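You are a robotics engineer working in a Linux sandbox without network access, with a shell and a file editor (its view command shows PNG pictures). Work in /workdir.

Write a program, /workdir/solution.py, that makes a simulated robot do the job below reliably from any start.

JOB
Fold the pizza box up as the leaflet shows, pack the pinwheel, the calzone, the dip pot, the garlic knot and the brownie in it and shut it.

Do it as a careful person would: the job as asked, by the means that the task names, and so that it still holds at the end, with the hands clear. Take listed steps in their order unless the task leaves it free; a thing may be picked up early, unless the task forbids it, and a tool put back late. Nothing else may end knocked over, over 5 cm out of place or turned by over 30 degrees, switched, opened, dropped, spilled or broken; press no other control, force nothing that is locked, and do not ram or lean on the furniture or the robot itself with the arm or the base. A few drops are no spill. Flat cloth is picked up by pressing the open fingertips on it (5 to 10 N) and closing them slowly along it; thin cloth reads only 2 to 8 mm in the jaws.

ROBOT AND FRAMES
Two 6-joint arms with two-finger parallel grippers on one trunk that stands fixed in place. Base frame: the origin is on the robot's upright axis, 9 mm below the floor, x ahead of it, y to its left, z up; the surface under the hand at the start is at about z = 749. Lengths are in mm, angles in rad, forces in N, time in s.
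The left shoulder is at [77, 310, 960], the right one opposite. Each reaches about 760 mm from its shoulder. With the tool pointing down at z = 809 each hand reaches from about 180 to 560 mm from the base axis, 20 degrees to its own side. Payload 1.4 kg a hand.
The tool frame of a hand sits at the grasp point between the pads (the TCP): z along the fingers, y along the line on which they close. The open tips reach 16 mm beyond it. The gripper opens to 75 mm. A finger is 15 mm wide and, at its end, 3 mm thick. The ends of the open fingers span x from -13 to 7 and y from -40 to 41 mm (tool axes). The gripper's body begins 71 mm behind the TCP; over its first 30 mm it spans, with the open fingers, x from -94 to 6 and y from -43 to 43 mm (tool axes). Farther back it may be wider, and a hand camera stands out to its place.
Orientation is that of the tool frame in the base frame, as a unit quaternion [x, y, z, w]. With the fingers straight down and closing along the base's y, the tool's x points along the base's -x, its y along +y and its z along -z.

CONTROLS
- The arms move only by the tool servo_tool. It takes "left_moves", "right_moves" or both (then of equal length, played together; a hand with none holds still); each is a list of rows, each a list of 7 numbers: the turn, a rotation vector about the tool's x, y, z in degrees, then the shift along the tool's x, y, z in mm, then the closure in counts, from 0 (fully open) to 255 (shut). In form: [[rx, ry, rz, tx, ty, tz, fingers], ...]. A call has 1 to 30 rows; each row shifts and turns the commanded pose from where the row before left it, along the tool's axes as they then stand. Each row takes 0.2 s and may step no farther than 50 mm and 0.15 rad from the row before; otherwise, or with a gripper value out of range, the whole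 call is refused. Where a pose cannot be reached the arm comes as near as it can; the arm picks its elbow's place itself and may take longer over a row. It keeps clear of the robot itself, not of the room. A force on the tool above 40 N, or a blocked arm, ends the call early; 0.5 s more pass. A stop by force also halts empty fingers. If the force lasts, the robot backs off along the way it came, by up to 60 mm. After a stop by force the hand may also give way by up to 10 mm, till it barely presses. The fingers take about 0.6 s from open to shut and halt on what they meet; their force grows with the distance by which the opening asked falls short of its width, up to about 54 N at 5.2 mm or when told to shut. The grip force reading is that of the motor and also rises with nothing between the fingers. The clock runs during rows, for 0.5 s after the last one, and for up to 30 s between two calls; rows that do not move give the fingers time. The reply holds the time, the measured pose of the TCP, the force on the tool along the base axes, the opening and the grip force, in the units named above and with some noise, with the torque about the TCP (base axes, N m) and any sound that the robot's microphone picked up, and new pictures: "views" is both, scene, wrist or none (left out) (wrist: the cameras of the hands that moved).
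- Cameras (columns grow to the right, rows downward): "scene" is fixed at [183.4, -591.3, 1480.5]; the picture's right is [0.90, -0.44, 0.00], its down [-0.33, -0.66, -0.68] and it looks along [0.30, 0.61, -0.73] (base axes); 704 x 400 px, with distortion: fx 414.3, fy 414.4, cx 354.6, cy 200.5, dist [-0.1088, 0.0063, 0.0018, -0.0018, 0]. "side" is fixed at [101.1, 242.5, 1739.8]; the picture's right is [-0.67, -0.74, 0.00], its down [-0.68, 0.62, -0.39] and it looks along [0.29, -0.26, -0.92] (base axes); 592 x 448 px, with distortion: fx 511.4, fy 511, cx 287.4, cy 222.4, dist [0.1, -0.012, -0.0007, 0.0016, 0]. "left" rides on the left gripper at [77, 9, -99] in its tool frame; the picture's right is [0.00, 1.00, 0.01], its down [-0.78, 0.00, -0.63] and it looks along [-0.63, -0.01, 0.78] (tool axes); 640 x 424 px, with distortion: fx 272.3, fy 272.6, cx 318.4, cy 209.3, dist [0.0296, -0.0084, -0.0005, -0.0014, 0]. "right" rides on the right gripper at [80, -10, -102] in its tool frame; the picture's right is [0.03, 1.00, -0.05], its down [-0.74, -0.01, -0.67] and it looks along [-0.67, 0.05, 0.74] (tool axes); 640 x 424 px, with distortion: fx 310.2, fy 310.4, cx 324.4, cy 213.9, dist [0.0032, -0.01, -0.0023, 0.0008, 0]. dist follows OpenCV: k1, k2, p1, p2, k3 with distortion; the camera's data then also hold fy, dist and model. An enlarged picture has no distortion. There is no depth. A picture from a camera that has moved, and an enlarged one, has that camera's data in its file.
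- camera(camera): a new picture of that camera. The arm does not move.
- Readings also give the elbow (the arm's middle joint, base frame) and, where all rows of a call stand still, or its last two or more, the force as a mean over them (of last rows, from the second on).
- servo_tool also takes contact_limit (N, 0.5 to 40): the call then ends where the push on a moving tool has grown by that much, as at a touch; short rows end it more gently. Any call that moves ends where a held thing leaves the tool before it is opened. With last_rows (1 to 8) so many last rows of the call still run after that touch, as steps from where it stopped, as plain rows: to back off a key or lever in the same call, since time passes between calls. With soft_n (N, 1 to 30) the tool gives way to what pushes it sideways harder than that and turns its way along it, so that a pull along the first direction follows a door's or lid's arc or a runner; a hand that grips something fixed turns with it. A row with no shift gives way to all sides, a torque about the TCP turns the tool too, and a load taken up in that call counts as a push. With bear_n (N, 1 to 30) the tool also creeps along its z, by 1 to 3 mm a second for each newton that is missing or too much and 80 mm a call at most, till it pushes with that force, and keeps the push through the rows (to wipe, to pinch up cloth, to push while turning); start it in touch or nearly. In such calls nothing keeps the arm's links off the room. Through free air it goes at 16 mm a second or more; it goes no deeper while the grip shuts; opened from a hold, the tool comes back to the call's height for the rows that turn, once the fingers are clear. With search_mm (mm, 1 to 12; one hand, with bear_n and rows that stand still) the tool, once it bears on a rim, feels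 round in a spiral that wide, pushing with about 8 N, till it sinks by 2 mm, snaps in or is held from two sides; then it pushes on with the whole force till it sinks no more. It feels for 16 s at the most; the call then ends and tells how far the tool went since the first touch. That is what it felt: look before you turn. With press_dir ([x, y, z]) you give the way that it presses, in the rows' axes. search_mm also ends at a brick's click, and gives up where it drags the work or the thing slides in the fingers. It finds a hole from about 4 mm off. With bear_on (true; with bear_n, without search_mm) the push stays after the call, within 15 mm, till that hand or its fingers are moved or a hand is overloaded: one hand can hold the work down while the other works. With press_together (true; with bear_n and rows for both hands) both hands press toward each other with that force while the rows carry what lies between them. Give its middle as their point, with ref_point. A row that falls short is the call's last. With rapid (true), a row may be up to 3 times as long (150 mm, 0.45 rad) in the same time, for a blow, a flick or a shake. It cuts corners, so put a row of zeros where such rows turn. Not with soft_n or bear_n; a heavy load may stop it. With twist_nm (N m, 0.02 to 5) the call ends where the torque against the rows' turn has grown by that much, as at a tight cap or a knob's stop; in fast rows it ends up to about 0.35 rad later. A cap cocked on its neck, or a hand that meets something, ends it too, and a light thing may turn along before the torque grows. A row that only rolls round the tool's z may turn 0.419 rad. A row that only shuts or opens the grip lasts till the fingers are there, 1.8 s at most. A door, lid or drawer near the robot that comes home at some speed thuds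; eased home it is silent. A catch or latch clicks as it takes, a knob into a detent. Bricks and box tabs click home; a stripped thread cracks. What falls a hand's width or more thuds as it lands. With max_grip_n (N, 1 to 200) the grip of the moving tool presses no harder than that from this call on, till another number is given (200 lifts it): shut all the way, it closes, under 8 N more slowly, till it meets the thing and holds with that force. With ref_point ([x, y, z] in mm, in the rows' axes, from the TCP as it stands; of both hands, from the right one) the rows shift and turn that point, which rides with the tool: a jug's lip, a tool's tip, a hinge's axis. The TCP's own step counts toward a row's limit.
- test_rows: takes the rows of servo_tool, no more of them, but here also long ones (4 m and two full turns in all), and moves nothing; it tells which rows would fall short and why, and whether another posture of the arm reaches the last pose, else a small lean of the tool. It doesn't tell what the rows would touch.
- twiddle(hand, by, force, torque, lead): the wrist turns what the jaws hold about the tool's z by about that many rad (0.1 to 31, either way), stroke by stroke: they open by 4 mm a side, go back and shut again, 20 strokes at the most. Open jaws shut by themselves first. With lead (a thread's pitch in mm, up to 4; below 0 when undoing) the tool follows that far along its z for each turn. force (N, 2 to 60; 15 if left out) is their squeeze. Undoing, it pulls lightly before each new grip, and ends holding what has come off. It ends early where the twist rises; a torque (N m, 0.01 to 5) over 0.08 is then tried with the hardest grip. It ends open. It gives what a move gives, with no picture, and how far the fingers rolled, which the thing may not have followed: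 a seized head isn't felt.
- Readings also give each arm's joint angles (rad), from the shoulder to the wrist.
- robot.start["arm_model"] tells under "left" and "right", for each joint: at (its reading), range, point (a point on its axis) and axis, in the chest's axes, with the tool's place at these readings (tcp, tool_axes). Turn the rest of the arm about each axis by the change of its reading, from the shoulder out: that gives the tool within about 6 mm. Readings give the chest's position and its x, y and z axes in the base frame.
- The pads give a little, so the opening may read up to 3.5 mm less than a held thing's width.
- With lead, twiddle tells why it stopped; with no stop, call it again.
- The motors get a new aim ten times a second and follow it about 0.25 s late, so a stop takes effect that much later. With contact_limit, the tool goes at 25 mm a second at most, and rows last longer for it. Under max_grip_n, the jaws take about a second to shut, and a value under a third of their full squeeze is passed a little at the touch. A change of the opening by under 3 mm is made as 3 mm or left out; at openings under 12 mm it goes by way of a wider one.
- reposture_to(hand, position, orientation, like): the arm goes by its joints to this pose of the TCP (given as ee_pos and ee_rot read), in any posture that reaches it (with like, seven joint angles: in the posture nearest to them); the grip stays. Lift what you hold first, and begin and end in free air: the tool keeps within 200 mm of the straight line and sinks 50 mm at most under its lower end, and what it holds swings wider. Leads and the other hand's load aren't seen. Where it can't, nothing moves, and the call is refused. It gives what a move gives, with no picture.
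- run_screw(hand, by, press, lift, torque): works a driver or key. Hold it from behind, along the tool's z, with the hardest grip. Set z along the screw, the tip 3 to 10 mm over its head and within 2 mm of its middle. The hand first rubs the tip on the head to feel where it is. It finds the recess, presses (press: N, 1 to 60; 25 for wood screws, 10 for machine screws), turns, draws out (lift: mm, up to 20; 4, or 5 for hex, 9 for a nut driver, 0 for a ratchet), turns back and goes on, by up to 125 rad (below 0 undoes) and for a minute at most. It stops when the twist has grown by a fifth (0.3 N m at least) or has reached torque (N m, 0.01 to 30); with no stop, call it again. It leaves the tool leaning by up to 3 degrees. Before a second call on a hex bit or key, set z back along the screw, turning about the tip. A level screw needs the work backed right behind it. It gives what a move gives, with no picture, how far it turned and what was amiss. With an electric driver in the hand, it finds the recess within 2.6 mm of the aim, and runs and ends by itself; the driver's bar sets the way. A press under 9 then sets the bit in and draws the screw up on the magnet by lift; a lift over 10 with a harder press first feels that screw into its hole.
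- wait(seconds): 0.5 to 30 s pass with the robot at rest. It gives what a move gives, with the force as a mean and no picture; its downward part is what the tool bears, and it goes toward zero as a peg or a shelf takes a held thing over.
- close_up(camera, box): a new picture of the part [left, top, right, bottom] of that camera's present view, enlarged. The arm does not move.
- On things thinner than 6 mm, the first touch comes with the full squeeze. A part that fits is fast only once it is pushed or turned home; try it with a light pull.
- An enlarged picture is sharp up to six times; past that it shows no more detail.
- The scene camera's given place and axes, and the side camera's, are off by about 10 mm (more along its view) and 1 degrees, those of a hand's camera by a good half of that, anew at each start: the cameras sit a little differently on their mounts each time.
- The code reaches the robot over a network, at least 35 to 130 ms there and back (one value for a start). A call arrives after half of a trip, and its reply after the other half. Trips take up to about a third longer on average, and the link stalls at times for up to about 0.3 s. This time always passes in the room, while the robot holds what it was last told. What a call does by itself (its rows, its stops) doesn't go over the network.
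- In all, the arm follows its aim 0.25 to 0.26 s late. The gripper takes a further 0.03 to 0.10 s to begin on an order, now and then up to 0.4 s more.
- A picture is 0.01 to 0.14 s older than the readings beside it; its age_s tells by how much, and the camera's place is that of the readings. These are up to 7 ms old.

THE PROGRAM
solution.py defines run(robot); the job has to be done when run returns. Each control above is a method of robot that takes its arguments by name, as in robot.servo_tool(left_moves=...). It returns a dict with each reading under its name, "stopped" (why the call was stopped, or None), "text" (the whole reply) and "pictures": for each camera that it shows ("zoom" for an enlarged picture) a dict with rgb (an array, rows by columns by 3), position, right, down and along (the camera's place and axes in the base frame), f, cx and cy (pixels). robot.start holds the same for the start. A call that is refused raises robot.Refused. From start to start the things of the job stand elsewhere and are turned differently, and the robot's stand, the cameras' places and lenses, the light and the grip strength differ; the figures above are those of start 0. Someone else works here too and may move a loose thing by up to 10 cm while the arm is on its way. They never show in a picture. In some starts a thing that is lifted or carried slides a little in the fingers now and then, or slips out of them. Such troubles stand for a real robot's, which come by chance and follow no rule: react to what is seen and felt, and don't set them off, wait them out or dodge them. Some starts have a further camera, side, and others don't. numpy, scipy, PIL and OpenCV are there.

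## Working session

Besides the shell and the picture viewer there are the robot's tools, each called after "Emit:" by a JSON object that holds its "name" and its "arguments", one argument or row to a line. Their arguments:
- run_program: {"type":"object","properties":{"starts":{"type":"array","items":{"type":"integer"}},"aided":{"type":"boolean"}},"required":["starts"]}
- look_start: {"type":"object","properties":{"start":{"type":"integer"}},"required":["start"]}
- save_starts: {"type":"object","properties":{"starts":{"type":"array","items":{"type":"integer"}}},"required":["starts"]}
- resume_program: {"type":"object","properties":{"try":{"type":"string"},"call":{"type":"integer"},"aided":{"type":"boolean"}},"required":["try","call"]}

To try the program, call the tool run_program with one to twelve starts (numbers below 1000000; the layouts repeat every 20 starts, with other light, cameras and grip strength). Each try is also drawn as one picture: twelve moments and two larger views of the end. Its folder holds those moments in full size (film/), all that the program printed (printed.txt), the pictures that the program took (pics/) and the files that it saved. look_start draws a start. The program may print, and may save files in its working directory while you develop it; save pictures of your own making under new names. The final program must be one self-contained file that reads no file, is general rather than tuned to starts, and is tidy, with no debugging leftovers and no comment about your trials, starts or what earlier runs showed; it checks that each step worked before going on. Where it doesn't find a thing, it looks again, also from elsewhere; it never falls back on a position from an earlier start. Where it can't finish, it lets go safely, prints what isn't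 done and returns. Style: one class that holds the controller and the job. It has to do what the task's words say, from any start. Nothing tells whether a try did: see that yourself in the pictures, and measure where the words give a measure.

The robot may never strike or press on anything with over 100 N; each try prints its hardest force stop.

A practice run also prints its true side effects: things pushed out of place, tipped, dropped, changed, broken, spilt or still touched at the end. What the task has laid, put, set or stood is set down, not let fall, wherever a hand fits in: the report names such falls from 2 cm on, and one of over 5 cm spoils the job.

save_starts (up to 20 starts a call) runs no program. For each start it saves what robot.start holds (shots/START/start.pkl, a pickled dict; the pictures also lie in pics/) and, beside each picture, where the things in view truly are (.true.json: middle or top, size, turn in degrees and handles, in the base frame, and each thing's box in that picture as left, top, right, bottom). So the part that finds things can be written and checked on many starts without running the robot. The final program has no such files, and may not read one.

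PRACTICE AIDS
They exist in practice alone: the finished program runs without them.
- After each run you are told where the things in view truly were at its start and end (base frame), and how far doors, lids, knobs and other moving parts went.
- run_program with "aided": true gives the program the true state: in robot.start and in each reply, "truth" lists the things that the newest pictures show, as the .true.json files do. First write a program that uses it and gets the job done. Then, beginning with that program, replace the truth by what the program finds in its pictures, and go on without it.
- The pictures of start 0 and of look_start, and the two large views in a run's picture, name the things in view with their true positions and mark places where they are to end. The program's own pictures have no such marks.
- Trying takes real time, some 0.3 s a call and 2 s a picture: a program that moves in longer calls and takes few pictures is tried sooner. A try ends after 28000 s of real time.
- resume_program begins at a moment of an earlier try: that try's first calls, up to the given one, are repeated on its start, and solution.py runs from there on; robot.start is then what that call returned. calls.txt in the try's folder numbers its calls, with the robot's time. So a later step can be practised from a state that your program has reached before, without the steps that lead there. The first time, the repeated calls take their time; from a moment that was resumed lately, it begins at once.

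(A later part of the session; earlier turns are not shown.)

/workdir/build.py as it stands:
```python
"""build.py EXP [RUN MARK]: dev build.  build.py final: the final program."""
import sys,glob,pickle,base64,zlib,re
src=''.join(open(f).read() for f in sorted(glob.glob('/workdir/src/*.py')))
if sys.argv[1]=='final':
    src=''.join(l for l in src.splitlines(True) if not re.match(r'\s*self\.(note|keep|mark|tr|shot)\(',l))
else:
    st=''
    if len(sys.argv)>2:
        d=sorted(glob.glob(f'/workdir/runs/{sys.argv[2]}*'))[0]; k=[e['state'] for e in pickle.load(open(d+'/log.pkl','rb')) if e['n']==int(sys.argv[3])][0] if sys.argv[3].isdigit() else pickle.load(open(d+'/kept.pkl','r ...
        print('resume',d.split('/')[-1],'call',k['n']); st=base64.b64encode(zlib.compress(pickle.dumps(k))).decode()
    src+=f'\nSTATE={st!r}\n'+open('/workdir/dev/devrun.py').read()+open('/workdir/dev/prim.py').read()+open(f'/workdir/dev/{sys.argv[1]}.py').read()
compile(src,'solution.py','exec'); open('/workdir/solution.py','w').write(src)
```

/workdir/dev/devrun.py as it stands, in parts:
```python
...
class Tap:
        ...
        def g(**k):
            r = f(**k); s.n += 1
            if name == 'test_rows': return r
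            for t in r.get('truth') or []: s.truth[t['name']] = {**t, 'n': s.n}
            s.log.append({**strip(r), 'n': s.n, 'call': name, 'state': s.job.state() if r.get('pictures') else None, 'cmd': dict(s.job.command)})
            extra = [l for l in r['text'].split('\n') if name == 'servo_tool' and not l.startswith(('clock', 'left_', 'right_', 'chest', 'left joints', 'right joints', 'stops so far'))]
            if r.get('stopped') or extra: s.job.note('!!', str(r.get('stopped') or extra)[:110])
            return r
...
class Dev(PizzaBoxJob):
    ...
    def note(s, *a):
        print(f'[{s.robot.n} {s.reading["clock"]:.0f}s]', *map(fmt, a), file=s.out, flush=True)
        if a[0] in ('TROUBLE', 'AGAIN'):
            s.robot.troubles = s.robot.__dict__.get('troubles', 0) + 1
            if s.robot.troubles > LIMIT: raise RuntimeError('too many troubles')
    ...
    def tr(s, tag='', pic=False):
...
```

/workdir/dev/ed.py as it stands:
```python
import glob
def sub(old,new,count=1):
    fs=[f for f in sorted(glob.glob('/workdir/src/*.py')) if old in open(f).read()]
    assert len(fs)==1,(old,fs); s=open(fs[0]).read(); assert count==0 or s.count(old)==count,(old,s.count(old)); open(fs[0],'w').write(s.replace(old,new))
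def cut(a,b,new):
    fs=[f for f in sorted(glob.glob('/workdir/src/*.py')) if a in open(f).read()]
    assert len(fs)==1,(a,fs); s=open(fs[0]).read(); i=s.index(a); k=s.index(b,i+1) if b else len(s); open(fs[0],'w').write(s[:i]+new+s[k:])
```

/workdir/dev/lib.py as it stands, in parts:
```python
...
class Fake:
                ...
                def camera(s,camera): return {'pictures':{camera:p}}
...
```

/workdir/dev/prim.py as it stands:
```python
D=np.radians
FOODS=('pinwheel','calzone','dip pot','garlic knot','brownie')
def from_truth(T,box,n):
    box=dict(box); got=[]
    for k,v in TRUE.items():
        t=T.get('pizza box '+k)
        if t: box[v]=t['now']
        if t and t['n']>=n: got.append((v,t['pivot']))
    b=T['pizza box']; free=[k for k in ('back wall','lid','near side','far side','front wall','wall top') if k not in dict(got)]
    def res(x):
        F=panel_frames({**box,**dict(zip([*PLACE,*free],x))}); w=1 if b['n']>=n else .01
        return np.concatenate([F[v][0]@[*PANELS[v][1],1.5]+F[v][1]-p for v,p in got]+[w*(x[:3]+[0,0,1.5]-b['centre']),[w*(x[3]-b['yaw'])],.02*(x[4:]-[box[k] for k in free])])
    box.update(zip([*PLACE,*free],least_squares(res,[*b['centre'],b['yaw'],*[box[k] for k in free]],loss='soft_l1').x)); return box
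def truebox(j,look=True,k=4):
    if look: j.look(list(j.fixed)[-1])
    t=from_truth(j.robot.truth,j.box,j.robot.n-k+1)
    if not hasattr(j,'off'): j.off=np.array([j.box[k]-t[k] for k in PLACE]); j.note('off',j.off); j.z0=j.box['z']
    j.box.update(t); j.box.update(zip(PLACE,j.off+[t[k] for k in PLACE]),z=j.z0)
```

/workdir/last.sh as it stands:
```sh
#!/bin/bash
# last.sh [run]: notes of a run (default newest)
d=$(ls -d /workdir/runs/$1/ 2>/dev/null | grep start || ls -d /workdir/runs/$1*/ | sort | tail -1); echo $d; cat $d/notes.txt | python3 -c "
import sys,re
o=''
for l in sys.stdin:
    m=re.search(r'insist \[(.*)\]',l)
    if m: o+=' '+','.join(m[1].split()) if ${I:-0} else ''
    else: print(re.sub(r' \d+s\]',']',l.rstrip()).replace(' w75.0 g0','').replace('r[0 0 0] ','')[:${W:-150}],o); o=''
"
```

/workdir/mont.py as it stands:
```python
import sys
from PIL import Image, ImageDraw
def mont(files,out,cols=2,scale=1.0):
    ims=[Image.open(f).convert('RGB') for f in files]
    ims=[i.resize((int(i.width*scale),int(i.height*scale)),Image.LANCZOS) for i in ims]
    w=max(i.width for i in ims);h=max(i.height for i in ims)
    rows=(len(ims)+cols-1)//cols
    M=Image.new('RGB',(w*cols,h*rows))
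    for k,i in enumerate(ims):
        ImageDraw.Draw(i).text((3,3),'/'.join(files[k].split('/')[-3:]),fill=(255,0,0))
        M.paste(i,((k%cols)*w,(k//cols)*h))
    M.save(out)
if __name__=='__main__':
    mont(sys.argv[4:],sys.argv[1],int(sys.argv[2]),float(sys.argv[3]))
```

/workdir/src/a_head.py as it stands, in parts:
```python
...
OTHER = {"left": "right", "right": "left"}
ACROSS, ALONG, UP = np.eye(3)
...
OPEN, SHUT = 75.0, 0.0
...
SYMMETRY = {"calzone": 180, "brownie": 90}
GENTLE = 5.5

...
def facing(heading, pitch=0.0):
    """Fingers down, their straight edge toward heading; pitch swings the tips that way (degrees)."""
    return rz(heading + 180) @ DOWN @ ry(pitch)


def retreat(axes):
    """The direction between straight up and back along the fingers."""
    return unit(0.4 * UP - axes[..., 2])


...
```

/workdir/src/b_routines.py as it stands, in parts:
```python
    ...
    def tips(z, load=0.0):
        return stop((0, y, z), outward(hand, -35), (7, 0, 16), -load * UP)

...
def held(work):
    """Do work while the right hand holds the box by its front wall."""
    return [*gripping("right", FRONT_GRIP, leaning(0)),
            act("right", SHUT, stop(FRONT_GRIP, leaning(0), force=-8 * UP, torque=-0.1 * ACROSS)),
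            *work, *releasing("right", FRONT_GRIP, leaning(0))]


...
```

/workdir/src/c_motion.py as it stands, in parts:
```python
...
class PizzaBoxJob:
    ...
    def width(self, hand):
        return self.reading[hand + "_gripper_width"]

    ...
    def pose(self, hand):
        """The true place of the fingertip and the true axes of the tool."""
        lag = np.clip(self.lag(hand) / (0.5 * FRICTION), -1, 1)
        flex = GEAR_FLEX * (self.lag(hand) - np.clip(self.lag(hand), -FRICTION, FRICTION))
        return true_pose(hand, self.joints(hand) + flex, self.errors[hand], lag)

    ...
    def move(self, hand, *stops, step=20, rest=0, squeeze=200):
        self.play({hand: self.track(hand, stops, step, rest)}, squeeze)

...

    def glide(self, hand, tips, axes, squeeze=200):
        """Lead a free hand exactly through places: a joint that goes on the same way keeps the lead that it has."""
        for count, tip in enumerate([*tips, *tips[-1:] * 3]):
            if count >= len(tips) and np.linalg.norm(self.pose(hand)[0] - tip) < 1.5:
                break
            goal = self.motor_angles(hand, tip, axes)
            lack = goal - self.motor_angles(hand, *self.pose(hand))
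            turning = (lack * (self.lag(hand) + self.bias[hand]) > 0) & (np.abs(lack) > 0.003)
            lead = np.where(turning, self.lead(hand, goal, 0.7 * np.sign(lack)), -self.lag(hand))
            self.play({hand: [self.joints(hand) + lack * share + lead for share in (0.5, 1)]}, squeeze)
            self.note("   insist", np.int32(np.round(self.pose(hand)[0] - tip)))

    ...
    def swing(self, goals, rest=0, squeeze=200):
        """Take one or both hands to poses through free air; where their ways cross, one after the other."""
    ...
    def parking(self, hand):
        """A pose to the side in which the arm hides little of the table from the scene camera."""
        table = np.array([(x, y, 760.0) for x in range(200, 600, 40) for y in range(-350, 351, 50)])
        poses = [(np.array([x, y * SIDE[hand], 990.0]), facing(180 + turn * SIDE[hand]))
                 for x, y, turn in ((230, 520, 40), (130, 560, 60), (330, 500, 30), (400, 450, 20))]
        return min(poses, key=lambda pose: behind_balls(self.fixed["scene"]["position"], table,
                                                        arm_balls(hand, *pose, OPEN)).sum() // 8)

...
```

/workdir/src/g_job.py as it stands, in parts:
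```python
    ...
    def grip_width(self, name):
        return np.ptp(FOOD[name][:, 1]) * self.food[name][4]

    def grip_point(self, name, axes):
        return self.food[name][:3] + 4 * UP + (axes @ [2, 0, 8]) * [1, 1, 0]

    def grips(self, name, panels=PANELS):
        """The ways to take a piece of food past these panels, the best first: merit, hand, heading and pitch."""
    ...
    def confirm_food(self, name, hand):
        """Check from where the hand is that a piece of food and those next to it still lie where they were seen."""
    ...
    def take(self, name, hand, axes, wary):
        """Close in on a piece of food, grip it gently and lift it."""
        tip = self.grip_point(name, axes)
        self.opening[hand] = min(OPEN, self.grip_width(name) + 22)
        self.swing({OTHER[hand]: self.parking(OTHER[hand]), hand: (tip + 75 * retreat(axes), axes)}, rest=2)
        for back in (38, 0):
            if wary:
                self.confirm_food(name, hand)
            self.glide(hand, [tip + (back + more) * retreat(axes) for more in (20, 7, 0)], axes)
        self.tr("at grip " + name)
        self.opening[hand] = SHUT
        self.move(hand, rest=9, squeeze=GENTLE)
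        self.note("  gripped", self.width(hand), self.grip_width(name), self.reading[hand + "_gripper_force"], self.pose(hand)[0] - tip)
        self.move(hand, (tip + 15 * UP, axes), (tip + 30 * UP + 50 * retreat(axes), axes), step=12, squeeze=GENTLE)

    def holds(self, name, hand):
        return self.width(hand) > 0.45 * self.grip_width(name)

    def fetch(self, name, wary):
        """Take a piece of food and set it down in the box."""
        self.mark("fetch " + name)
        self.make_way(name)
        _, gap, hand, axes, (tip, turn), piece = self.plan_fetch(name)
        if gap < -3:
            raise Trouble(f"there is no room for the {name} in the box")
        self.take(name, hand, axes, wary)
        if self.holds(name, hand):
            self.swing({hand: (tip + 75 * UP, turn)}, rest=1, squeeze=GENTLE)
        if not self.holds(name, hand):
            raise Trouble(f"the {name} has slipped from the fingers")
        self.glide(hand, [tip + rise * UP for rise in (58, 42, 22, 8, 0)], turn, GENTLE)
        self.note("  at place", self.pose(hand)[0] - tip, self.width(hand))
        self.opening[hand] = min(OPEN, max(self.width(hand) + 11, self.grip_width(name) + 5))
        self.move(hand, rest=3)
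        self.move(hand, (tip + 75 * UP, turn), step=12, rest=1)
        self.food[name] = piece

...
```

Emit:
{"name": "resume_program", "arguments": {
  "try": "062_start14",
  "call": 1110,
  "aided": true
}}

```text
start 14: the program ran to its end; ended at 1249 s after 46 calls; force stops 0; side effects: pz calzone broken; picture: runs/065_start14/film.png
truly, at the start (base frame, mm): pizza box middle [294.0, -97.0, 735.0], turned 11.0 degrees; pinwheel middle [560.0, 109.0, 748.0], turned 129.0 degrees; pizza box inside top [294.0, -96.0, 737.0], turned 11.0 degrees; calzone middle [557.0, 18.0, 750.0], turned -113.0 degrees; dip pot middle [568.0, -55.0, 748.0], turned 19.0 degrees; garlic knot middle [525.0, -136.0, 751.0], turned 51.0 degrees; brownie middle [540.0, -224.0, 750.0], turned 77.0 degrees; pizza box back wall middle [270.0, 28.0, 735.0], turned to -0.0 degrees (shut 90.0, open 0.0); pizza box lid middle [247.0, 148.0, 735.0], turned to -0.0 degrees (shut 90.0, open 0.0); pizza box left back ear middle [150.0, 4.0, 735.0], turned to 0.0 degrees (shut 90.0, open 0.0); pizza box left lid wing middle [136.0, 130.0, 735.0], turned to 0.0 degrees (shut 90.0, open 0.0); pizza box right back ear middle [390.0, 50.0, 735.0], turned to 0.0 degrees (shut 90.0, open 0.0); pizza box right lid wing middle [357.0, 172.0, 735.0], turned to 0.0 degrees (shut 90.0, open 0.0); pizza box lid flap middle [225.0, 263.0, 735.0], turned to 0.0 degrees (shut 90.0, open 0.0); pizza box inner wall middle [329.0, -279.0, 735.0], turned to 0.0 degrees (shut 90.0, open 0.0); pizza box left side middle [174.0, -120.0, 735.0], turned to 0.0 degrees (shut 90.0, open 0.0)
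truly, at the end (base frame, mm): pizza box middle [396.0, -243.0, 735.0], turned 8.0 degrees; pinwheel middle [563.0, 109.0, 748.0], turned 131.0 degrees; pizza box inside top [395.0, -241.0, 737.0], turned 8.0 degrees; calzone middle [571.0, 18.0, 750.0], turned -113.0 degrees; dip pot middle [577.0, -55.0, 748.0], turned 21.0 degrees; garlic knot middle [537.0, -138.0, 751.0], turned 53.0 degrees; brownie middle [555.0, -224.0, 750.0], turned 80.0 degrees; pizza box right lid wing middle [457.0, -5.0, 819.0], turned to 89.7 degrees (shut 90.0, open 0.0); baking tray middle [563.0, -53.0, 738.0], turned -95.0 degrees; pizza box right back ear middle [450.0, -134.0, 761.0], turned to 85.6 degrees (shut 90.0, open 0.0); box leaflet middle [741.0, -35.0, 867.0], turned -99.0 degrees; pizza box lid middle [365.0, -11.0, 800.0], turned to 8.9 degrees (shut 90.0, open 0.0); pizza box back wall middle [379.0, -118.0, 744.0], turned to 20.1 degrees (shut 90.0, open 0.0); pizza box lid flap middle [353.0, 75.0, 868.0], turned to 55.6 degrees (shut 90.0, open 0.0); pizza box right side middle [491.0, -230.0, 761.0], turned to 90.2 degrees (shut 90.0, open 0.0); pizza box left lid wing middle [274.0, -30.0, 819.0], turned to 89.7 degrees (shut 90.0, open 0.0)
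truly, parts that move: pizza box back wall turns from 90 (shut) to 0 (open) degrees: -0 at the start, -0 to 20.1 on the way, 20.1 at the end; pizza box lid turns from 90 (shut) to 0 (open) degrees: -0 at the start, -0 to 8.9 on the way, 8.9 at the end; pizza box left back ear turns from 90 (shut) to 0 (open) degrees: 0 at the start, 0 to 85.9 on the way, 85.9 at the end; pizza box left lid wing turns from 90 (shut) to 0 (open) degrees: 0 at the start, 0 to 89.7 on the way, 89.7 at the end; pizza box right back ear turns from 90 (shut) to 0 (open) degrees: 0 at the start, 0 to 85.6 on the way, 85.6 at the end; pizza box right lid wing turns from 90 (shut) to 0 (open) degrees: 0 at the start, 0 to 89.7 on the way, 89.7 at the end; pizza box lid flap turns from 90 (shut) to 0 (open) degrees: 0 at the start, 0 to 55.6 on the way, 55.6 at the end; pizza box inner wall turns from 90 (shut) to 0 (open) degrees: 0 at the start, 0 to 0 on the way, 0 at the end
```

```bash
cd /workdir && W=110 I=1 ./last.sh 065
```

```text
/workdir/runs/065_start14/
[1134] at grip calzone | fs=90 nbe=86 fbe=86 bw=20 lid=9 fw=90 flap=56 X=396 Y=-243 YAW=8  1,-1,1 0,0,-2 3,2,3 3,1,3 1,0,1 0,-1,3 0,1,0 3,2,5 3,1,5 4,2,5 4,2,4
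[1136]   gripped 37.5 43.2 3.30 [3.4 2.6 4.8] 
[1138] holds 30.8 6.10 
[1156] real 43.2 cpu 1.60  3,-4,-3 -8,-8,-9 -2,1,-1 4,5,8 5,5,8 5,5,8 5,5,8
```

```bash
cd /workdir && cat > dev/x10.py <<'E'
F, HIGH, PITCH, LIFT = 4.0, 3, None, 1
def experiment(j):
    j.state = lambda: None
    name = 'calzone'
    _, hand, heading, pitch = [g for g in j.grips(name) if PITCH in (None, g[3])][0]
    axes = facing(heading, pitch); tip = j.grip_point(name, axes) + HIGH * UP
    j.opening[hand] = min(OPEN, j.grip_width(name) + 22)
    j.swing({OTHER[hand]: j.parking(OTHER[hand]), hand: (tip + 75 * retreat(axes), axes)}, rest=2)
    j.glide(hand, [tip + more * retreat(axes) for more in (55, 38, 20, 7, 0)], axes)
    j.note(hand, heading, pitch, j.pose(hand)[0] - tip)
    j.robot.camera(camera=hand)
    j.opening[hand] = SHUT
    def rep(): j.note(j.width(hand), j.reading[hand + '_gripper_force'], j.pose(hand)[0] - tip)
    for k in range(4):
        j.move(hand, rest=3, squeeze=F); rep()
    j.robot.camera(camera=hand)
    if LIFT:
        for z in (8, 20, 45):
            j.move(hand, (tip + z * UP, axes), step=12, rest=2, squeeze=F); rep()
        j.robot.camera(camera=hand)
        j.note(j.robot.truth[name])
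E
python3 build.py x10 062_start14 "fetch pinwheel"
```

```text
resume 062_start14 call 1110
```

Emit:
{"name": "resume_program", "arguments": {
  "try": "062_start14",
  "call": 1110,
  "aided": true
}}

```text
start 14: the program ran to its end; ended at 1239 s after 35 calls; force stops 0; side effects: pz calzone is still touched; picture: runs/066_start14/film.png
truly, at the start (base frame, mm): pizza box middle [294.0, -97.0, 735.0], turned 11.0 degrees; pinwheel middle [560.0, 109.0, 748.0], turned 129.0 degrees; pizza box inside top [294.0, -96.0, 737.0], turned 11.0 degrees; calzone middle [557.0, 18.0, 750.0], turned -113.0 degrees; dip pot middle [568.0, -55.0, 748.0], turned 19.0 degrees; garlic knot middle [525.0, -136.0, 751.0], turned 51.0 degrees; brownie middle [540.0, -224.0, 750.0], turned 77.0 degrees; pizza box back wall middle [270.0, 28.0, 735.0], turned to -0.0 degrees (shut 90.0, open 0.0); pizza box lid middle [247.0, 148.0, 735.0], turned to -0.0 degrees (shut 90.0, open 0.0); pizza box left back ear middle [150.0, 4.0, 735.0], turned to 0.0 degrees (shut 90.0, open 0.0); pizza box left lid wing middle [136.0, 130.0, 735.0], turned to 0.0 degrees (shut 90.0, open 0.0); pizza box right back ear middle [390.0, 50.0, 735.0], turned to 0.0 degrees (shut 90.0, open 0.0); pizza box right lid wing middle [357.0, 172.0, 735.0], turned to 0.0 degrees (shut 90.0, open 0.0); pizza box lid flap middle [225.0, 263.0, 735.0], turned to 0.0 degrees (shut 90.0, open 0.0); pizza box inner wall middle [329.0, -279.0, 735.0], turned to 0.0 degrees (shut 90.0, open 0.0); pizza box left side middle [174.0, -120.0, 735.0], turned to 0.0 degrees (shut 90.0, open 0.0)
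truly, at the end (base frame, mm): pizza box middle [396.0, -243.0, 735.0], turned 8.0 degrees; pinwheel middle [562.0, 109.0, 748.0], turned 132.0 degrees; pizza box inside top [395.0, -241.0, 737.0], turned 8.0 degrees; calzone middle [566.0, 15.0, 793.0], turned -112.0 degrees; dip pot middle [577.0, -55.0, 748.0], turned 21.0 degrees; garlic knot middle [536.0, -138.0, 751.0], turned 53.0 degrees; brownie middle [555.0, -224.0, 750.0], turned 80.0 degrees; baking tray middle [562.0, -53.0, 738.0], turned -94.0 degrees; pizza box right lid wing middle [457.0, -5.0, 819.0], turned to 89.7 degrees (shut 90.0, open 0.0); box leaflet middle [741.0, -35.0, 867.0], turned -99.0 degrees; pizza box right back ear middle [450.0, -134.0, 761.0], turned to 85.6 degrees (shut 90.0, open 0.0); pizza box lid middle [365.0, -11.0, 800.0], turned to 8.9 degrees (shut 90.0, open 0.0); pizza box back wall middle [379.0, -118.0, 744.0], turned to 20.1 degrees (shut 90.0, open 0.0); pizza box lid flap middle [353.0, 75.0, 868.0], turned to 55.6 degrees (shut 90.0, open 0.0); pizza box right side middle [491.0, -230.0, 761.0], turned to 90.2 degrees (shut 90.0, open 0.0); pizza box left lid wing middle [274.0, -30.0, 819.0], turned to 89.7 degrees (shut 90.0, open 0.0)
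truly, parts that move: pizza box back wall turns from 90 (shut) to 0 (open) degrees: -0 at the start, -0 to 20.1 on the way, 20.1 at the end; pizza box lid turns from 90 (shut) to 0 (open) degrees: -0 at the start, -0 to 8.9 on the way, 8.9 at the end; pizza box left back ear turns from 90 (shut) to 0 (open) degrees: 0 at the start, 0 to 85.9 on the way, 85.9 at the end; pizza box left lid wing turns from 90 (shut) to 0 (open) degrees: 0 at the start, 0 to 89.7 on the way, 89.7 at the end; pizza box right back ear turns from 90 (shut) to 0 (open) degrees: 0 at the start, 0 to 85.6 on the way, 85.6 at the end; pizza box right lid wing turns from 90 (shut) to 0 (open) degrees: 0 at the start, 0 to 89.7 on the way, 89.7 at the end; pizza box lid flap turns from 90 (shut) to 0 (open) degrees: 0 at the start, 0 to 55.6 on the way, 55.6 at the end; pizza box inner wall turns from 90 (shut) to 0 (open) degrees: 0 at the start, 0 to 0 on the way, 0 at the end
```

```bash
cd /workdir && W=170 I=1 ./last.sh 066; python3 mont.py /tmp/m.png 3 0.7 $(ls -t runs/066_start14/pics/*right.png | head -3 | sort)
```

```text
/workdir/runs/066_start14/
[1128] right 244.0 -28 [0.1 1.7 0.8]  1,-3,2 -3,-2,-6 0,1,2 9,4,13 5,4,9 0,3,2 0,2,1 0,2,1
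[1131] 35.8 6.00 [0.4 0.6 0.2] 
[1133] 35.8 5.60 [0.4 0.6 0.2] 
[1135] 35.8 6.10 [0.4 0.6 0.2] 
[1137] 35.8 5.60 [0.4 0.6 0.2] 
[1140] 35.8 5.80 [-0.9  0.8  7.6] 
[1142] 35.8 5.90 [-1.7  1.2 16.4] 
[1144] 35.8 6.00 [-1.1  4.1 46.5] 
[1145] {name: calzone, centre: [566.0, 15.0, 793.0], size: [72.0, 42.0, 25.0], yaw: -112.0, tilt: 1, foot_top_z: [780.0, 806.0], n: 1145} 
[1145] real 25.8 cpu 1.62 
```

View /tmp/m.png

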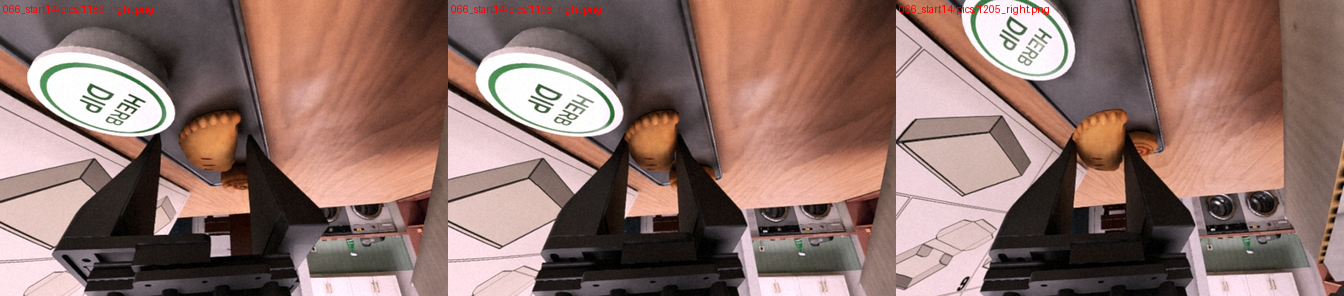

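```bash
cd /workdir && cat > dev/x10.py <<'E'
def experiment(j):
    j.state = lambda: None
    for name, forces in (('calzone', (2, 3, 4, 3, 2, 4)), ('brownie', (2, 3, 4, 3, 4)), ('pinwheel', (2, 3, 4)), ('dip pot', (2, 3, 4))):
        _, hand, heading, pitch = j.grips(name)[0]
        axes = facing(heading, pitch); tip = j.grip_point(name, axes) + 3 * UP
        j.opening[hand] = min(OPEN, j.grip_width(name) + 22)
        j.swing({OTHER[hand]: j.parking(OTHER[hand]), hand: (tip + 75 * retreat(axes), axes)}, rest=2)
        j.glide(hand, [tip + more * retreat(axes) for more in (55, 38, 20, 7, 0)], axes)
        for F in forces:
            j.opening[hand] = SHUT; o = []
            for k in range(2):
                j.move(hand, rest=4, squeeze=F); o += [j.width(hand), j.reading[hand + '_gripper_force']]
            j.note(name, F, j.grip_width(name), o)
            j.opening[hand] = min(OPEN, j.grip_width(name) + 22); j.move(hand, rest=3)
        j.move(hand, (tip + 75 * retreat(axes), axes), step=12, rest=1)
E
python3 build.py x10 062_start14 "fetch pinwheel"
```

```text
resume 062_start14 call 1110
```

Emit:
{"name": "resume_program", "arguments": {
  "try": "062_start14",
  "call": 1110,
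  "aided": true
}}

```text
start 14: the program ran to its end; ended at 1389 s after 182 calls; force stops 0; side effects: none; picture: runs/067_start14/film.png
truly, at the start (base frame, mm): pizza box middle [294.0, -97.0, 735.0], turned 11.0 degrees; pinwheel middle [560.0, 109.0, 748.0], turned 129.0 degrees; pizza box inside top [294.0, -96.0, 737.0], turned 11.0 degrees; calzone middle [557.0, 18.0, 750.0], turned -113.0 degrees; dip pot middle [568.0, -55.0, 748.0], turned 19.0 degrees; garlic knot middle [525.0, -136.0, 751.0], turned 51.0 degrees; brownie middle [540.0, -224.0, 750.0], turned 77.0 degrees; pizza box back wall middle [270.0, 28.0, 735.0], turned to -0.0 degrees (shut 90.0, open 0.0); pizza box lid middle [247.0, 148.0, 735.0], turned to -0.0 degrees (shut 90.0, open 0.0); pizza box left back ear middle [150.0, 4.0, 735.0], turned to 0.0 degrees (shut 90.0, open 0.0); pizza box left lid wing middle [136.0, 130.0, 735.0], turned to 0.0 degrees (shut 90.0, open 0.0); pizza box right back ear middle [390.0, 50.0, 735.0], turned to 0.0 degrees (shut 90.0, open 0.0); pizza box right lid wing middle [357.0, 172.0, 735.0], turned to 0.0 degrees (shut 90.0, open 0.0); pizza box lid flap middle [225.0, 263.0, 735.0], turned to 0.0 degrees (shut 90.0, open 0.0); pizza box inner wall middle [329.0, -279.0, 735.0], turned to 0.0 degrees (shut 90.0, open 0.0); pizza box left side middle [174.0, -120.0, 735.0], turned to 0.0 degrees (shut 90.0, open 0.0)
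truly, at the end (base frame, mm): pizza box middle [396.0, -243.0, 735.0], turned 8.0 degrees; pinwheel middle [566.0, 105.0, 748.0], turned 131.0 degrees; pizza box inside top [395.0, -241.0, 737.0], turned 8.0 degrees; calzone middle [574.0, 16.0, 750.0], turned -110.0 degrees; dip pot middle [576.0, -52.0, 748.0], turned 19.0 degrees; garlic knot middle [543.0, -138.0, 751.0], turned 53.0 degrees; brownie middle [562.0, -227.0, 750.0], turned 77.0 degrees; baking tray middle [570.0, -54.0, 738.0], turned -95.0 degrees; pizza box right lid wing middle [457.0, -5.0, 819.0], turned to 89.7 degrees (shut 90.0, open 0.0); pizza box right back ear middle [450.0, -134.0, 761.0], turned to 85.6 degrees (shut 90.0, open 0.0); pizza box right side middle [491.0, -230.0, 761.0], turned to 90.2 degrees (shut 90.0, open 0.0); box leaflet middle [741.0, -35.0, 867.0], turned -99.0 degrees; pizza box back wall middle [379.0, -118.0, 744.0], turned to 20.1 degrees (shut 90.0, open 0.0); pizza box lid middle [365.0, -11.0, 800.0], turned to 8.9 degrees (shut 90.0, open 0.0); pizza box left back ear middle [315.0, -153.0, 761.0], turned to 85.9 degrees (shut 90.0, open 0.0); pizza box lid flap middle [353.0, 75.0, 868.0], turned to 55.6 degrees (shut 90.0, open 0.0)
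truly, parts that move: pizza box back wall turns from 90 (shut) to 0 (open) degrees: -0 at the start, -0 to 20.1 on the way, 20.1 at the end; pizza box lid turns from 90 (shut) to 0 (open) degrees: -0 at the start, -0 to 8.9 on the way, 8.9 at the end; pizza box left back ear turns from 90 (shut) to 0 (open) degrees: 0 at the start, 0 to 85.9 on the way, 85.9 at the end; pizza box left lid wing turns from 90 (shut) to 0 (open) degrees: 0 at the start, 0 to 89.7 on the way, 89.7 at the end; pizza box right back ear turns from 90 (shut) to 0 (open) degrees: 0 at the start, 0 to 85.6 on the way, 85.6 at the end; pizza box right lid wing turns from 90 (shut) to 0 (open) degrees: 0 at the start, 0 to 89.7 on the way, 89.7 at the end; pizza box lid flap turns from 90 (shut) to 0 (open) degrees: 0 at the start, 0 to 55.6 on the way, 55.6 at the end; pizza box inner wall turns from 90 (shut) to 0 (open) degrees: 0 at the start, 0 to 97.5 on the way, 97.5 at the end
```

```bash
cd /workdir && W=170 ./last.sh 067
```

```text
/workdir/runs/067_start14/
[1132] calzone 2 43.2 [37.8, 1.70, 37.8, 1.80] 
[1138] calzone 3 43.2 [35.0, 5.40, 35.0, 4.90] 
[1144] calzone 4 43.2 [35.3, 4.90, 35.3, 5.30] 
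[1150] calzone 3 43.2 [35.3, 5.00, 35.3, 5.40] 
[1156] calzone 2 43.2 [37.8, 1.80, 37.8, 2.20] 
[1162] calzone 4 43.2 [35.0, 5.80, 35.0, 5.40] 
[1188] brownie 2 45.2 [37.0, 4.70, 37.0, 4.10] 
[1194] brownie 3 45.2 [37.2, 4.00, 37.0, 3.40] 
[1200] brownie 4 45.2 [38.1, 3.00, 38.1, 2.80] 
[1206] brownie 3 45.2 [39.8, 1.90, 39.8, 1.60] 
[1212] brownie 4 45.2 [38.1, 3.10, 38.1, 3.10] 
[1238] pinwheel 2 52.5 [54.9, 0.70, 51.2, 2.40] 
[1244] pinwheel 3 52.5 [50.1, 2.50, 50.1, 2.30] 
[1250] pinwheel 4 52.5 [49.8, 3.90, 49.8, 3.60] 
[1276] dip pot 2 53.6 [51.8, 5.10, 51.8, 4.40] 
[1282] dip pot 3 53.6 [51.8, 4.90, 51.8, 5.10] 
[1288] dip pot 4 53.6 [51.5, 5.40, 51.5, 5.90] 
[1292] real 150.3 cpu 4.80 
```

```bash
cd /workdir && cat > /tmp/e2.py <<'E'
exec(open('/workdir/dev/ed.py').read())
sub('GENTLE = 5.5','GENTLE = 3.3')
sub('''        return self.food[name][:3] + 4 * UP + (axes @ [2, 0, 8]) * [1, 1, 0]''',
'''        """Where the fingertips go: low on the piece, but with their lower corner clear of the tray's rim."""
        return self.food[name][:3] + (6 + 5 * np.abs(axes[..., 2, :1])) * UP + (axes @ [2, 0, 6]) * [1, 1, 0]''')
sub('''    def glide(self, hand, tips, axes, squeeze=200):''','''    def glide(self, hand, tips, axes, corrections=0):''')
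sub('''enumerate([*tips, *tips[-1:] * 3])''','''enumerate([*tips, *tips[-1:] * corrections])''')
sub('''np.linalg.norm(self.pose(hand)[0] - tip) < 1.5:''','''np.linalg.norm(self.pose(hand)[0] - tip) < 2:''')
sub('''for share in (0.5, 1)]}, squeeze)''','''for share in (0.5, 1)]}, GENTLE)''')
cut('''        """Close in on a piece of food, grip it gently and lift it."""''','''    def holds(self''','''        """Close in on a piece of food, grip it gently and lift it; give how much higher than planned it is held."""
        tip = self.grip_point(name, axes)
        self.opening[hand] = min(OPEN, self.grip_width(name) + 22)
        self.swing({OTHER[hand]: self.parking(OTHER[hand]), hand: (tip + 75 * retreat(axes), axes)}, rest=2)
        for distances, corrections in (((58, 40), 0), ((22, 10, 4, 0), 3)):
            if wary:
                self.confirm_food(name, hand)
            self.glide(hand, [tip + distance * retreat(axes) for distance in distances], axes, corrections)
        self.tr("at grip " + name)
        self.opening[hand] = SHUT
        self.move(hand, rest=9, squeeze=GENTLE)
        self.note("  gripped", self.width(hand), self.grip_width(name), self.reading[hand + "_gripper_force"], self.pose(hand)[0] - tip)
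        held_at = self.pose(hand)[0]
        self.glide(hand, [held_at + 3 * UP], axes, 1)
        self.move(hand, rest=5, squeeze=GENTLE)
        self.note("  eased", self.width(hand), self.reading[hand + "_gripper_force"], self.pose(hand)[0] - tip)
        self.move(hand, (tip + 20 * UP, axes), (tip + 30 * UP + 50 * retreat(axes), axes), step=12, squeeze=GENTLE)
        return held_at[2] - tip[2]

''')
sub('''        self.take(name, hand, axes, wary)
''','''        tip = tip + self.take(name, hand, axes, wary) * UP
''')
sub('''for rise in (58, 42, 22, 8, 0)], turn, GENTLE)''','''for rise in (58, 42, 22, 10, 2)], turn, 2)''')
E
python3 /tmp/e2.py; python3 build.py x7; sed -n '/^def /,$p' src/b_routines.py
```

```text
def stop(point, axes, contact=TIP, force=NONE, torque=NONE):
    """The fingertip's pose and load when the tool's point contact is at point and exerts a force."""
    offset = axes @ (np.asarray(contact) - TIP)
    return point - offset, axes, np.asarray(force, float), torque + np.cross(offset, force) / 1000


def act(hand, opening, *stops, step=12, rest=0, squeeze=200, firm=0):
    """A hand goes through stops; with firm, it aims up to that much farther to get to each."""
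    return {"hand": hand, "opening": opening, "stops": stops, "step": step, "rest": rest,
            "squeeze": squeeze, "firm": firm}


def openers(routine):
    """For each hand in a routine its first act, cut down to the first stop."""
    return {part["hand"]: {**part, "stops": part["stops"][:1]} for part in reversed(routine)}


def arc(degrees):
    """The direction that rises from the box's front over the top to its back."""
    return rx(-degrees) @ -ALONG


def leaning(degrees):
    """Jaws along the box, the hand leaning toward its front."""
    return rx(degrees) @ facing(180)


def outward(hand, pitch=0.0):
    """Jaws across the box, the camera toward the hand's own end of it."""
    return facing(180 - 90 * SIDE[hand], pitch)


def pressed(hand, y, force, work):
    """Do work while the open fingertips of a hand pin the card to the table."""
    def tips(z, load=0.0):
        return stop((0, y, z), outward(hand, -35), (7, 0, 16), -load * UP)

    return [act(hand, OPEN, tips(90), tips(8), tips(3), tips(3, 3), tips(3, force / 2), tips(3, force), step=15),
            *work, act(hand, OPEN, tips(3, force / 2), tips(3), tips(10), tips(90), step=20)]


def gripping(hand, point, axes):
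    """Take hold of an upright wall from above."""
    return [act(hand, 56, stop(point + 75 * UP, axes), stop(point, axes), step=15, rest=1),
            act(hand, SHUT, rest=4)]


def releasing(hand, point, axes):
    return [act(hand, SHUT, stop(point, axes, force=3 * UP), rest=1),
            act(hand, 40, stop(point, axes), stop(point, axes), stop(point + 75 * UP, axes), step=20)]


def pinch_side(hand, name, box):
    """Start a flat side: one finger pins the base while the other presses on the side's edge and lifts it.

    The pad has little hold on an edge that lies on the table, so a first small pinch makes room for a second.
    """
    out = np.sign(PANELS[name][1][0])
    jaw, axis, y = np.sign(outward(hand)[0, 1] * out), -out * ALONG, 80 * SIDE[hand]

    def outer(z, load=0.0):
        return stop((157 * out, y, z), ry(4 * out) @ outward(hand), (1.5, 37.5 * jaw, 16), -load * UP)

    def inner(roll, load, moment=0.0, z=3.0):
        return stop((79.3 * out, y, z), ry(-roll * out) @ outward(hand), (1.5, (-33.5 if roll > 0 else -37.5) * jaw, 16),
                    -load * (UP + 0.15 * out * ACROSS), moment * axis)

    def pinch(top, opening):
        lift = (inner(roll, 20 - roll / 15, min(0.1, roll / 200)) for roll in np.arange(2.5, top + 1, 4.5))
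        return [act(hand, OPEN, outer(70), outer(5), outer(0, 1), rest=1),
                act(hand, OPEN, *(inner(-2.3, load, -0.3 - load / 140) for load in (5, 9, 15, 20)), step=3, rest=1),
                act(hand, opening, rest=4, squeeze=20), act(hand, opening, *lift, squeeze=20),
                act(hand, opening, inner(top, 10), inner(top, 4), inner(top, 0), inner(top, 0, z=9), squeeze=3),
                act(hand, OPEN, inner(top / 2, 0, z=45), outer(70))]

    return pressed(OTHER[hand], -92 * SIDE[hand], 18, pinch(25, 42) * int(box[name] < 6) + pinch(43, 28))


def fold_side(hand, name, box, top):
    """Bend a started side over to the angle top, from where it springs back to upright."""
    out, now = np.sign(PANELS[name][1][0]), min(box[name], 75)
    hinge, aside = np.array([96.5 * out, 55 * SIDE[hand], 1.5]), out * ACROSS
    contact = (7, 37.5 * np.sign(outward(hand)[0, 1] * out), 16)

    def pad(angle, push=0.0, away=NONE):
        spoke, normal = rz(90 * out) @ arc(angle), rz(90 * out) @ arc(angle + 90)
        roll = ry(out * np.interp(angle, [50, 90], [10, 0]))
        point = 50.8 * spoke - roll @ UP * np.interp(angle, [20, 30, 90], [15, 20, 13]) if angle < 90 else 38 * spoke
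        force = push * unit(normal - UP * np.clip(angle / 8 - 17, 0, 1))
        return stop(hinge + point - 1.5 * normal + away, roll @ outward(hand, -25), contact, force)

    return pressed(OTHER[hand], -72 * SIDE[hand], 21, [
        act(hand, OPEN, pad(now, away=14 * aside + 60 * UP), pad(now, away=14 * aside), pad(now, away=-4 * aside)),
        act(hand, OPEN, *(pad(a, np.clip((a - box[name]) / 12, 0, 3.5), -4 * aside * (a < 60))
                          for a in np.arange(135, now + 3, -10)[::-1]), step=6, firm=30),
        act(hand, OPEN, pad(138, 5), pad(141, 7), pad(144, 10), *[pad(top, 14)] * 8, step=5, firm=35),
        act(hand, OPEN, pad(135, 4), *(pad(a) for a in (120, 100, 80, 65)), pad(65, away=60 * UP), step=15)])


def fold_ear(name, box, top):
    """Sweep an ear round its upright crease with the shut fingers while the other hand holds its side."""
    out, end = np.sign(PANELS[name][1])
    hand = "left" if end > 0 else "right"
    hold, axes = (FRONT_GRIP, leaning(0)) if locked(box) else (np.array([98 * out, -60 * end, 29]), outward(OTHER[hand], -33))

    def finger(angle, push=0.0, z=28.0):
        turn = rz((angle - 19) * out * end)
        return stop([96.5 * out, 98.2 * end, z] + turn @ (42 * end * ALONG), outward(hand, -26),
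                    force=rz(angle * out * end) @ (-push * out * ACROSS))

    start = box[name] - 16
    return [*gripping(OTHER[hand], hold, axes), act(OTHER[hand], SHUT, stop(hold, axes, force=-15 * UP)),
            act(hand, SHUT, finger(start, z=95), finger(start), step=15),
            act(hand, SHUT, *(finger(a, min(2, (a - start - 16) / 10)) for a in np.linspace(start + 20, top, 9)),
                *[finger(top, 2)] * 7, step=10, firm=25),
            act(hand, SHUT, *(finger(a) for a in np.linspace(top, 75, 5)), finger(75, z=95), step=16),
            *releasing(OTHER[hand], hold, axes)]


def side_grip(wall):
    """Where and how the left hand holds the far (1) or the near (-1) side."""
    return np.array([97.0 * wall, 30, 28]), outward("left", -20)


def raise_front(wall):
    """Lift the box by a side to get a finger under the front wall, and bend that up."""
    (hold, axes), foot = side_grip(wall), np.array([20.0 * wall, -101.5, 1.5])

    def under(point, push=NONE):
        return stop(foot + point, leaning(35), (1.5, -37.5, 15), push)

    return [*gripping("left", hold, axes),
            act("right", OPEN, under((0, -123, 90)), under((0, -123, -0.5)), step=15),
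            act("left", SHUT, stop(hold + 28 * UP, axes), step=8, rest=1),
            act("right", OPEN, under((0, -92, -0.5)), under(92 * arc(15)), step=8),
            act("left", SHUT, stop(hold, axes), stop(hold, axes, force=-15 * UP), step=8),
            act("right", OPEN, *(under(90 * arc(a), 1.5 * arc(a + 90)) for a in (30, 45, 60, 75, 88, 96)), step=10, rest=8),
            act("right", OPEN, *(under(90 * arc(a)) for a in (75, 60, 45)), under((0, -150, 70)), step=18),
            *releasing("left", hold, axes)]


def roll_front(wall, box):
    """Push the raised front wall upright and roll its top over the ears, so that it ends between the jaws.

    A top that is curled already is taken astride: one finger pushes the wall while the other presses the top down.
    """
    (hold, axes), back = side_grip(wall), (1.5, 39, 16)

    def behind(angle, push=0.0, away=NONE):
        point = [0, -105.5, -16.5] + 106.3 * arc(angle) + away
        return stop(point, leaning(np.interp(angle, [40, 70], [24, 10])), back, push * arc(angle + 90))

    def over(hinge, radius, angle, push):
        point = np.array([0, hinge, 52.6]) + radius * arc(angle) - 3 * arc(angle + 90)
        return stop(point, leaning(min(10, (255 - angle) / 3)), back, push * arc(angle + 90))

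    def astride(angle, push=0.0, away=NONE):
        point = [0, -103, 1.5] + 43 * arc(angle) + away
        return stop(point, leaning(np.interp(angle, [50, 70, 90], [38, 30, 10])), (1.5, -20, 16), push * arc(angle + 90))

    now = np.clip(box["front wall"], 33, 80)
    if box["wall top"] + box["inner wall"] < 70:
        work = [act("right", OPEN, behind(now, away=[0, -20, 40]), behind(now, away=[0, -20, 0]),
                    *(behind(a, 1.5 * (a > now + 10)) for a in np.linspace(now, 90, 5)), step=10),
                act("right", OPEN, *(over(-101.5, 39, a, 3.5) for a in (120, 150, 180, 200, 220)),
                    *(over(-94.6, 34, a, 4) for a in (225, 240, 255)), step=8, firm=2),
                act("right", OPEN, stop((0, -112, 14), leaning(0), force=-2 * UP), step=8, rest=1)]
    else:
        work = [act("right", 40, astride(now, away=[0, -16, 50]), astride(now, away=[0, -16, 0]), step=10),
                act("right", 40, *(astride(a, 2 * (a > now)) for a in np.linspace(now, 90, 5)),
                    *(stop((0, y, z), leaning(0), force=-3 * UP) for y, z in ((-84, 40), (-86, 30), (-89, 22), (-92, 15))),
                    step=8, firm=8)]
    return [*gripping("left", hold, axes), act("left", SHUT, stop(hold, axes, force=-15 * UP)),
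            *work, *releasing("left", hold, axes)]


def held(work):
    """Do work while the right hand holds the box by its front wall."""
    return [*gripping("right", FRONT_GRIP, leaning(0)),
            act("right", SHUT, stop(FRONT_GRIP, leaning(0), force=-8 * UP, torque=-0.1 * ACROSS)),
            *work, *releasing("right", FRONT_GRIP, leaning(0))]


def on_lid(wall, lid, along, outside=0.0, x=0.0):
    """A point on the lid, so far from its crease, at these angles of the back wall and the lid."""
    return [x, 101.5, 1.5] + 51.1 * arc(180 - wall) + along * arc(180 - wall - lid) + outside * arc(270 - wall - lid)


def raise_lid(box, x):
    """Tip the box to get a finger under the lid, then swing the back wall and the lid up."""
    def pad(point, opening=OPEN):
        return stop(point, leaning(-35), (1.5, opening / 2, 15))

    def swung(angles, opening):
        bends = [max(a - 90, min(a, box["lid"])) for a in angles]
        return [pad(on_lid(a - bend, bend, 205, x=x), opening) for a, bend in zip(angles, bends)]

    if box["back wall"] + box["lid"] < 8:
        work = [act("left", OPEN, pad((x, 405, 80)), pad((x, 405, 4)), step=15),
                act("right", SHUT, stop(FRONT_GRIP + 10 * UP, leaning(9), torque=0.1 * ACROSS), step=5, rest=1),
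                act("left", OPEN, pad((x, 364, 4)), *swung([10], OPEN), step=10),
                act("right", SHUT, stop(FRONT_GRIP, leaning(0), force=-10 * UP, torque=-0.12 * ACROSS), step=5)]
    else:
        work = [act("left", OPEN, pad((x, 470, 80)), pad((x, 470, 8)), pad((x, 364, 8)), step=15)]
    return held([*work, act("left", OPEN, *swung([25, 40, 55], OPEN), step=20),
                 act("left", 40, *swung([70, 90, 105, 118], 40), step=20, rest=20),
                 act("left", 40, *swung([105, 90, 70, 55], 40), pad(on_lid(48, 0, 290, x=x), 40), step=25)])


def fold_lid_edge(name, box, top, tilt):
    """Grip a wing or the flap of the raised lid and turn it round its crease."""
    out = np.sign(PANELS[name][1][0])
    point = np.array([120 * out, 305, 1.5] if out else [0, 362, 1.5])
    fingers = rz(-tilt * (out or -1)) @ -ALONG
    edge = np.cross(fingers, UP) * (out or 1)
    axes = np.stack([edge, np.cross(fingers, edge), fingers], 1)

    def jaws(angle, back=0.0, moment=0.0):
        wall = box["back wall"] if out else np.interp(angle, [0, top], [box["back wall"], 20])
        turn, shift = panel_frames({**box, **dict.fromkeys(PLACE, 0.0), name: angle, "back wall": wall})[name]
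        return stop(turn @ (point - back * fingers) + shift, turn @ axes, torque=moment * turn @ [*PANELS[name][2], 0])

    now, end = box[name], 0.57 * top
    return [act("left", OPEN, jaws(now, 80), jaws(now), step=15, rest=1), act("left", SHUT, rest=4),
            act("left", SHUT, *(jaws(a, 0, min(0.15, (a - now) / 130)) for a in np.linspace(now, top, 14)), rest=20),
            act("left", SHUT, *(jaws(a) for a in np.linspace(top, end, 6))),
            act("left", 45, jaws(end), jaws(end), jaws(end, 80), step=15)]


def shut_lid(box):
    """Swing the lid over; one finger pushes its flap in behind the front wall, the other presses it home."""
    def tip(point, lean, push=0.0, jaw=0.0, press=0.0):
        return stop(point, leaning(lean), (1.5, 17.5 * jaw, 15), push * ALONG - press * UP)

    def on_flap(gap, outside=3.0):
        bend = gap - box["flap"]
        return tip(on_lid(90, 90 - gap, 192.9) + 27 * arc(bend) + outside * arc(90 + bend), 40, jaw=-1)

    wall, lid = box["back wall"], box["lid"]
    behind = [tip(on_lid(wall, lid, 290, 50, 60) + 40 * UP, -60), tip(on_lid(wall, lid, 260, 50, 60), -65),
              tip(on_lid(wall, lid, 170, 45, 50), -65)]
    rise = [tip(on_lid(a, lid, 190 - a * 2 / 3, 3, max(80 - a * 4 / 3, 0)), np.clip(a + lid - 132, -65, -45))
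            for a in np.linspace(wall - 7, 90, 5)]
    tuck = [tip((0, y, z), 40, push, -1) for y, z, push in (
        (-101, 84, 2), (-97, 78, 3.5), (-94, 72, 4.5), (-89, 70, 5), (-85, 70, 5), (-82, 69, 5), (-82, 62, 5), (-83, 55, 4.5))]
    home = [tip((0, y, z), lean, push, 1, press) for y, z, lean, push, press in (
        (-59, 75, 28, 2, 0), (-62, 70, 15, 0, 1), (-63, 61, 4, 0, 2), (-63, 52, -3, 0, 3), (-63, 52, -3, 0, 5))]
    return [act("right", 35, tip((0, -135, 110), 20, jaw=1), tip((0, -120, 40), 35, jaw=1), tip((0, -105, 40), 35, jaw=1)),
            act("left", SHUT, *(behind if wall + lid < 75 else behind[2:]), *rise, step=18),
            act("left", SHUT, *(tip(on_lid(90, a, 130, 3), -45, -1) for a in np.linspace(lid + 8, 68, 7))),
            act("right", 35, tip((0, -150, 60), 35, jaw=1), tip((0, -150, 165), 40, jaw=1), on_flap(26, 15), step=15),
            act("right", 35, on_flap(26), on_flap(17), step=6),
            act("left", SHUT, tip((0, 20, 130), -45), tip((0, 125, 80), -10), tip((0, 120, 38), -10),
                tip((0, 106, 38), -10), step=15),
            act("right", 35, *tuck, *home, *home[-1:] * 4, step=6, firm=12),
            act("right", 35, tip((0, -63, 58), 0, jaw=1), tip((0, -90, 130), 10, jaw=1), step=15),
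            act("left", SHUT, tip((0, 130, 40), -10), tip((0, 200, 110), -20), step=20)]


def reaching(hand):
    """Reach into the four corners of the box."""
    return [act(hand, OPEN, *(stop((x, y, 8), facing(180 - 35 * SIDE[hand], -30)) for x in (-20, 50) for y in (-45, 45)))]


def sliding(x, force=0.0):
    """Set the shut fingertips of both hands on the card."""
    return [act(hand, SHUT, *(stop((x, y, z), facing(180 - turn * SIDE[hand], -12), force=-load * UP)
                              for z, load in ((90, 0), (8, 0), (4, 0), (4, force / 2), (4, force))), step=15)
            for hand, y, turn in (("left", 190, 45), ("right", -50, 70))]
```

```bash
cd /workdir && grep -n "GENTLE =\|def glide\|held_at" solution.py | head; tail -2 solution.py
```

```text
110:GENTLE = 3.3
908:    def glide(self, hand, tips, axes, corrections=0):
1927:        held_at = self.pose(hand)[0]
1928:        self.glide(hand, [held_at + 3 * UP], axes, 1)
1932:        return held_at[2] - tip[2]
    j.box.update(t); j.box.update(zip(PLACE,j.off+[t[k] for k in PLACE]),z=j.z0)
def experiment(j): j.run()
```

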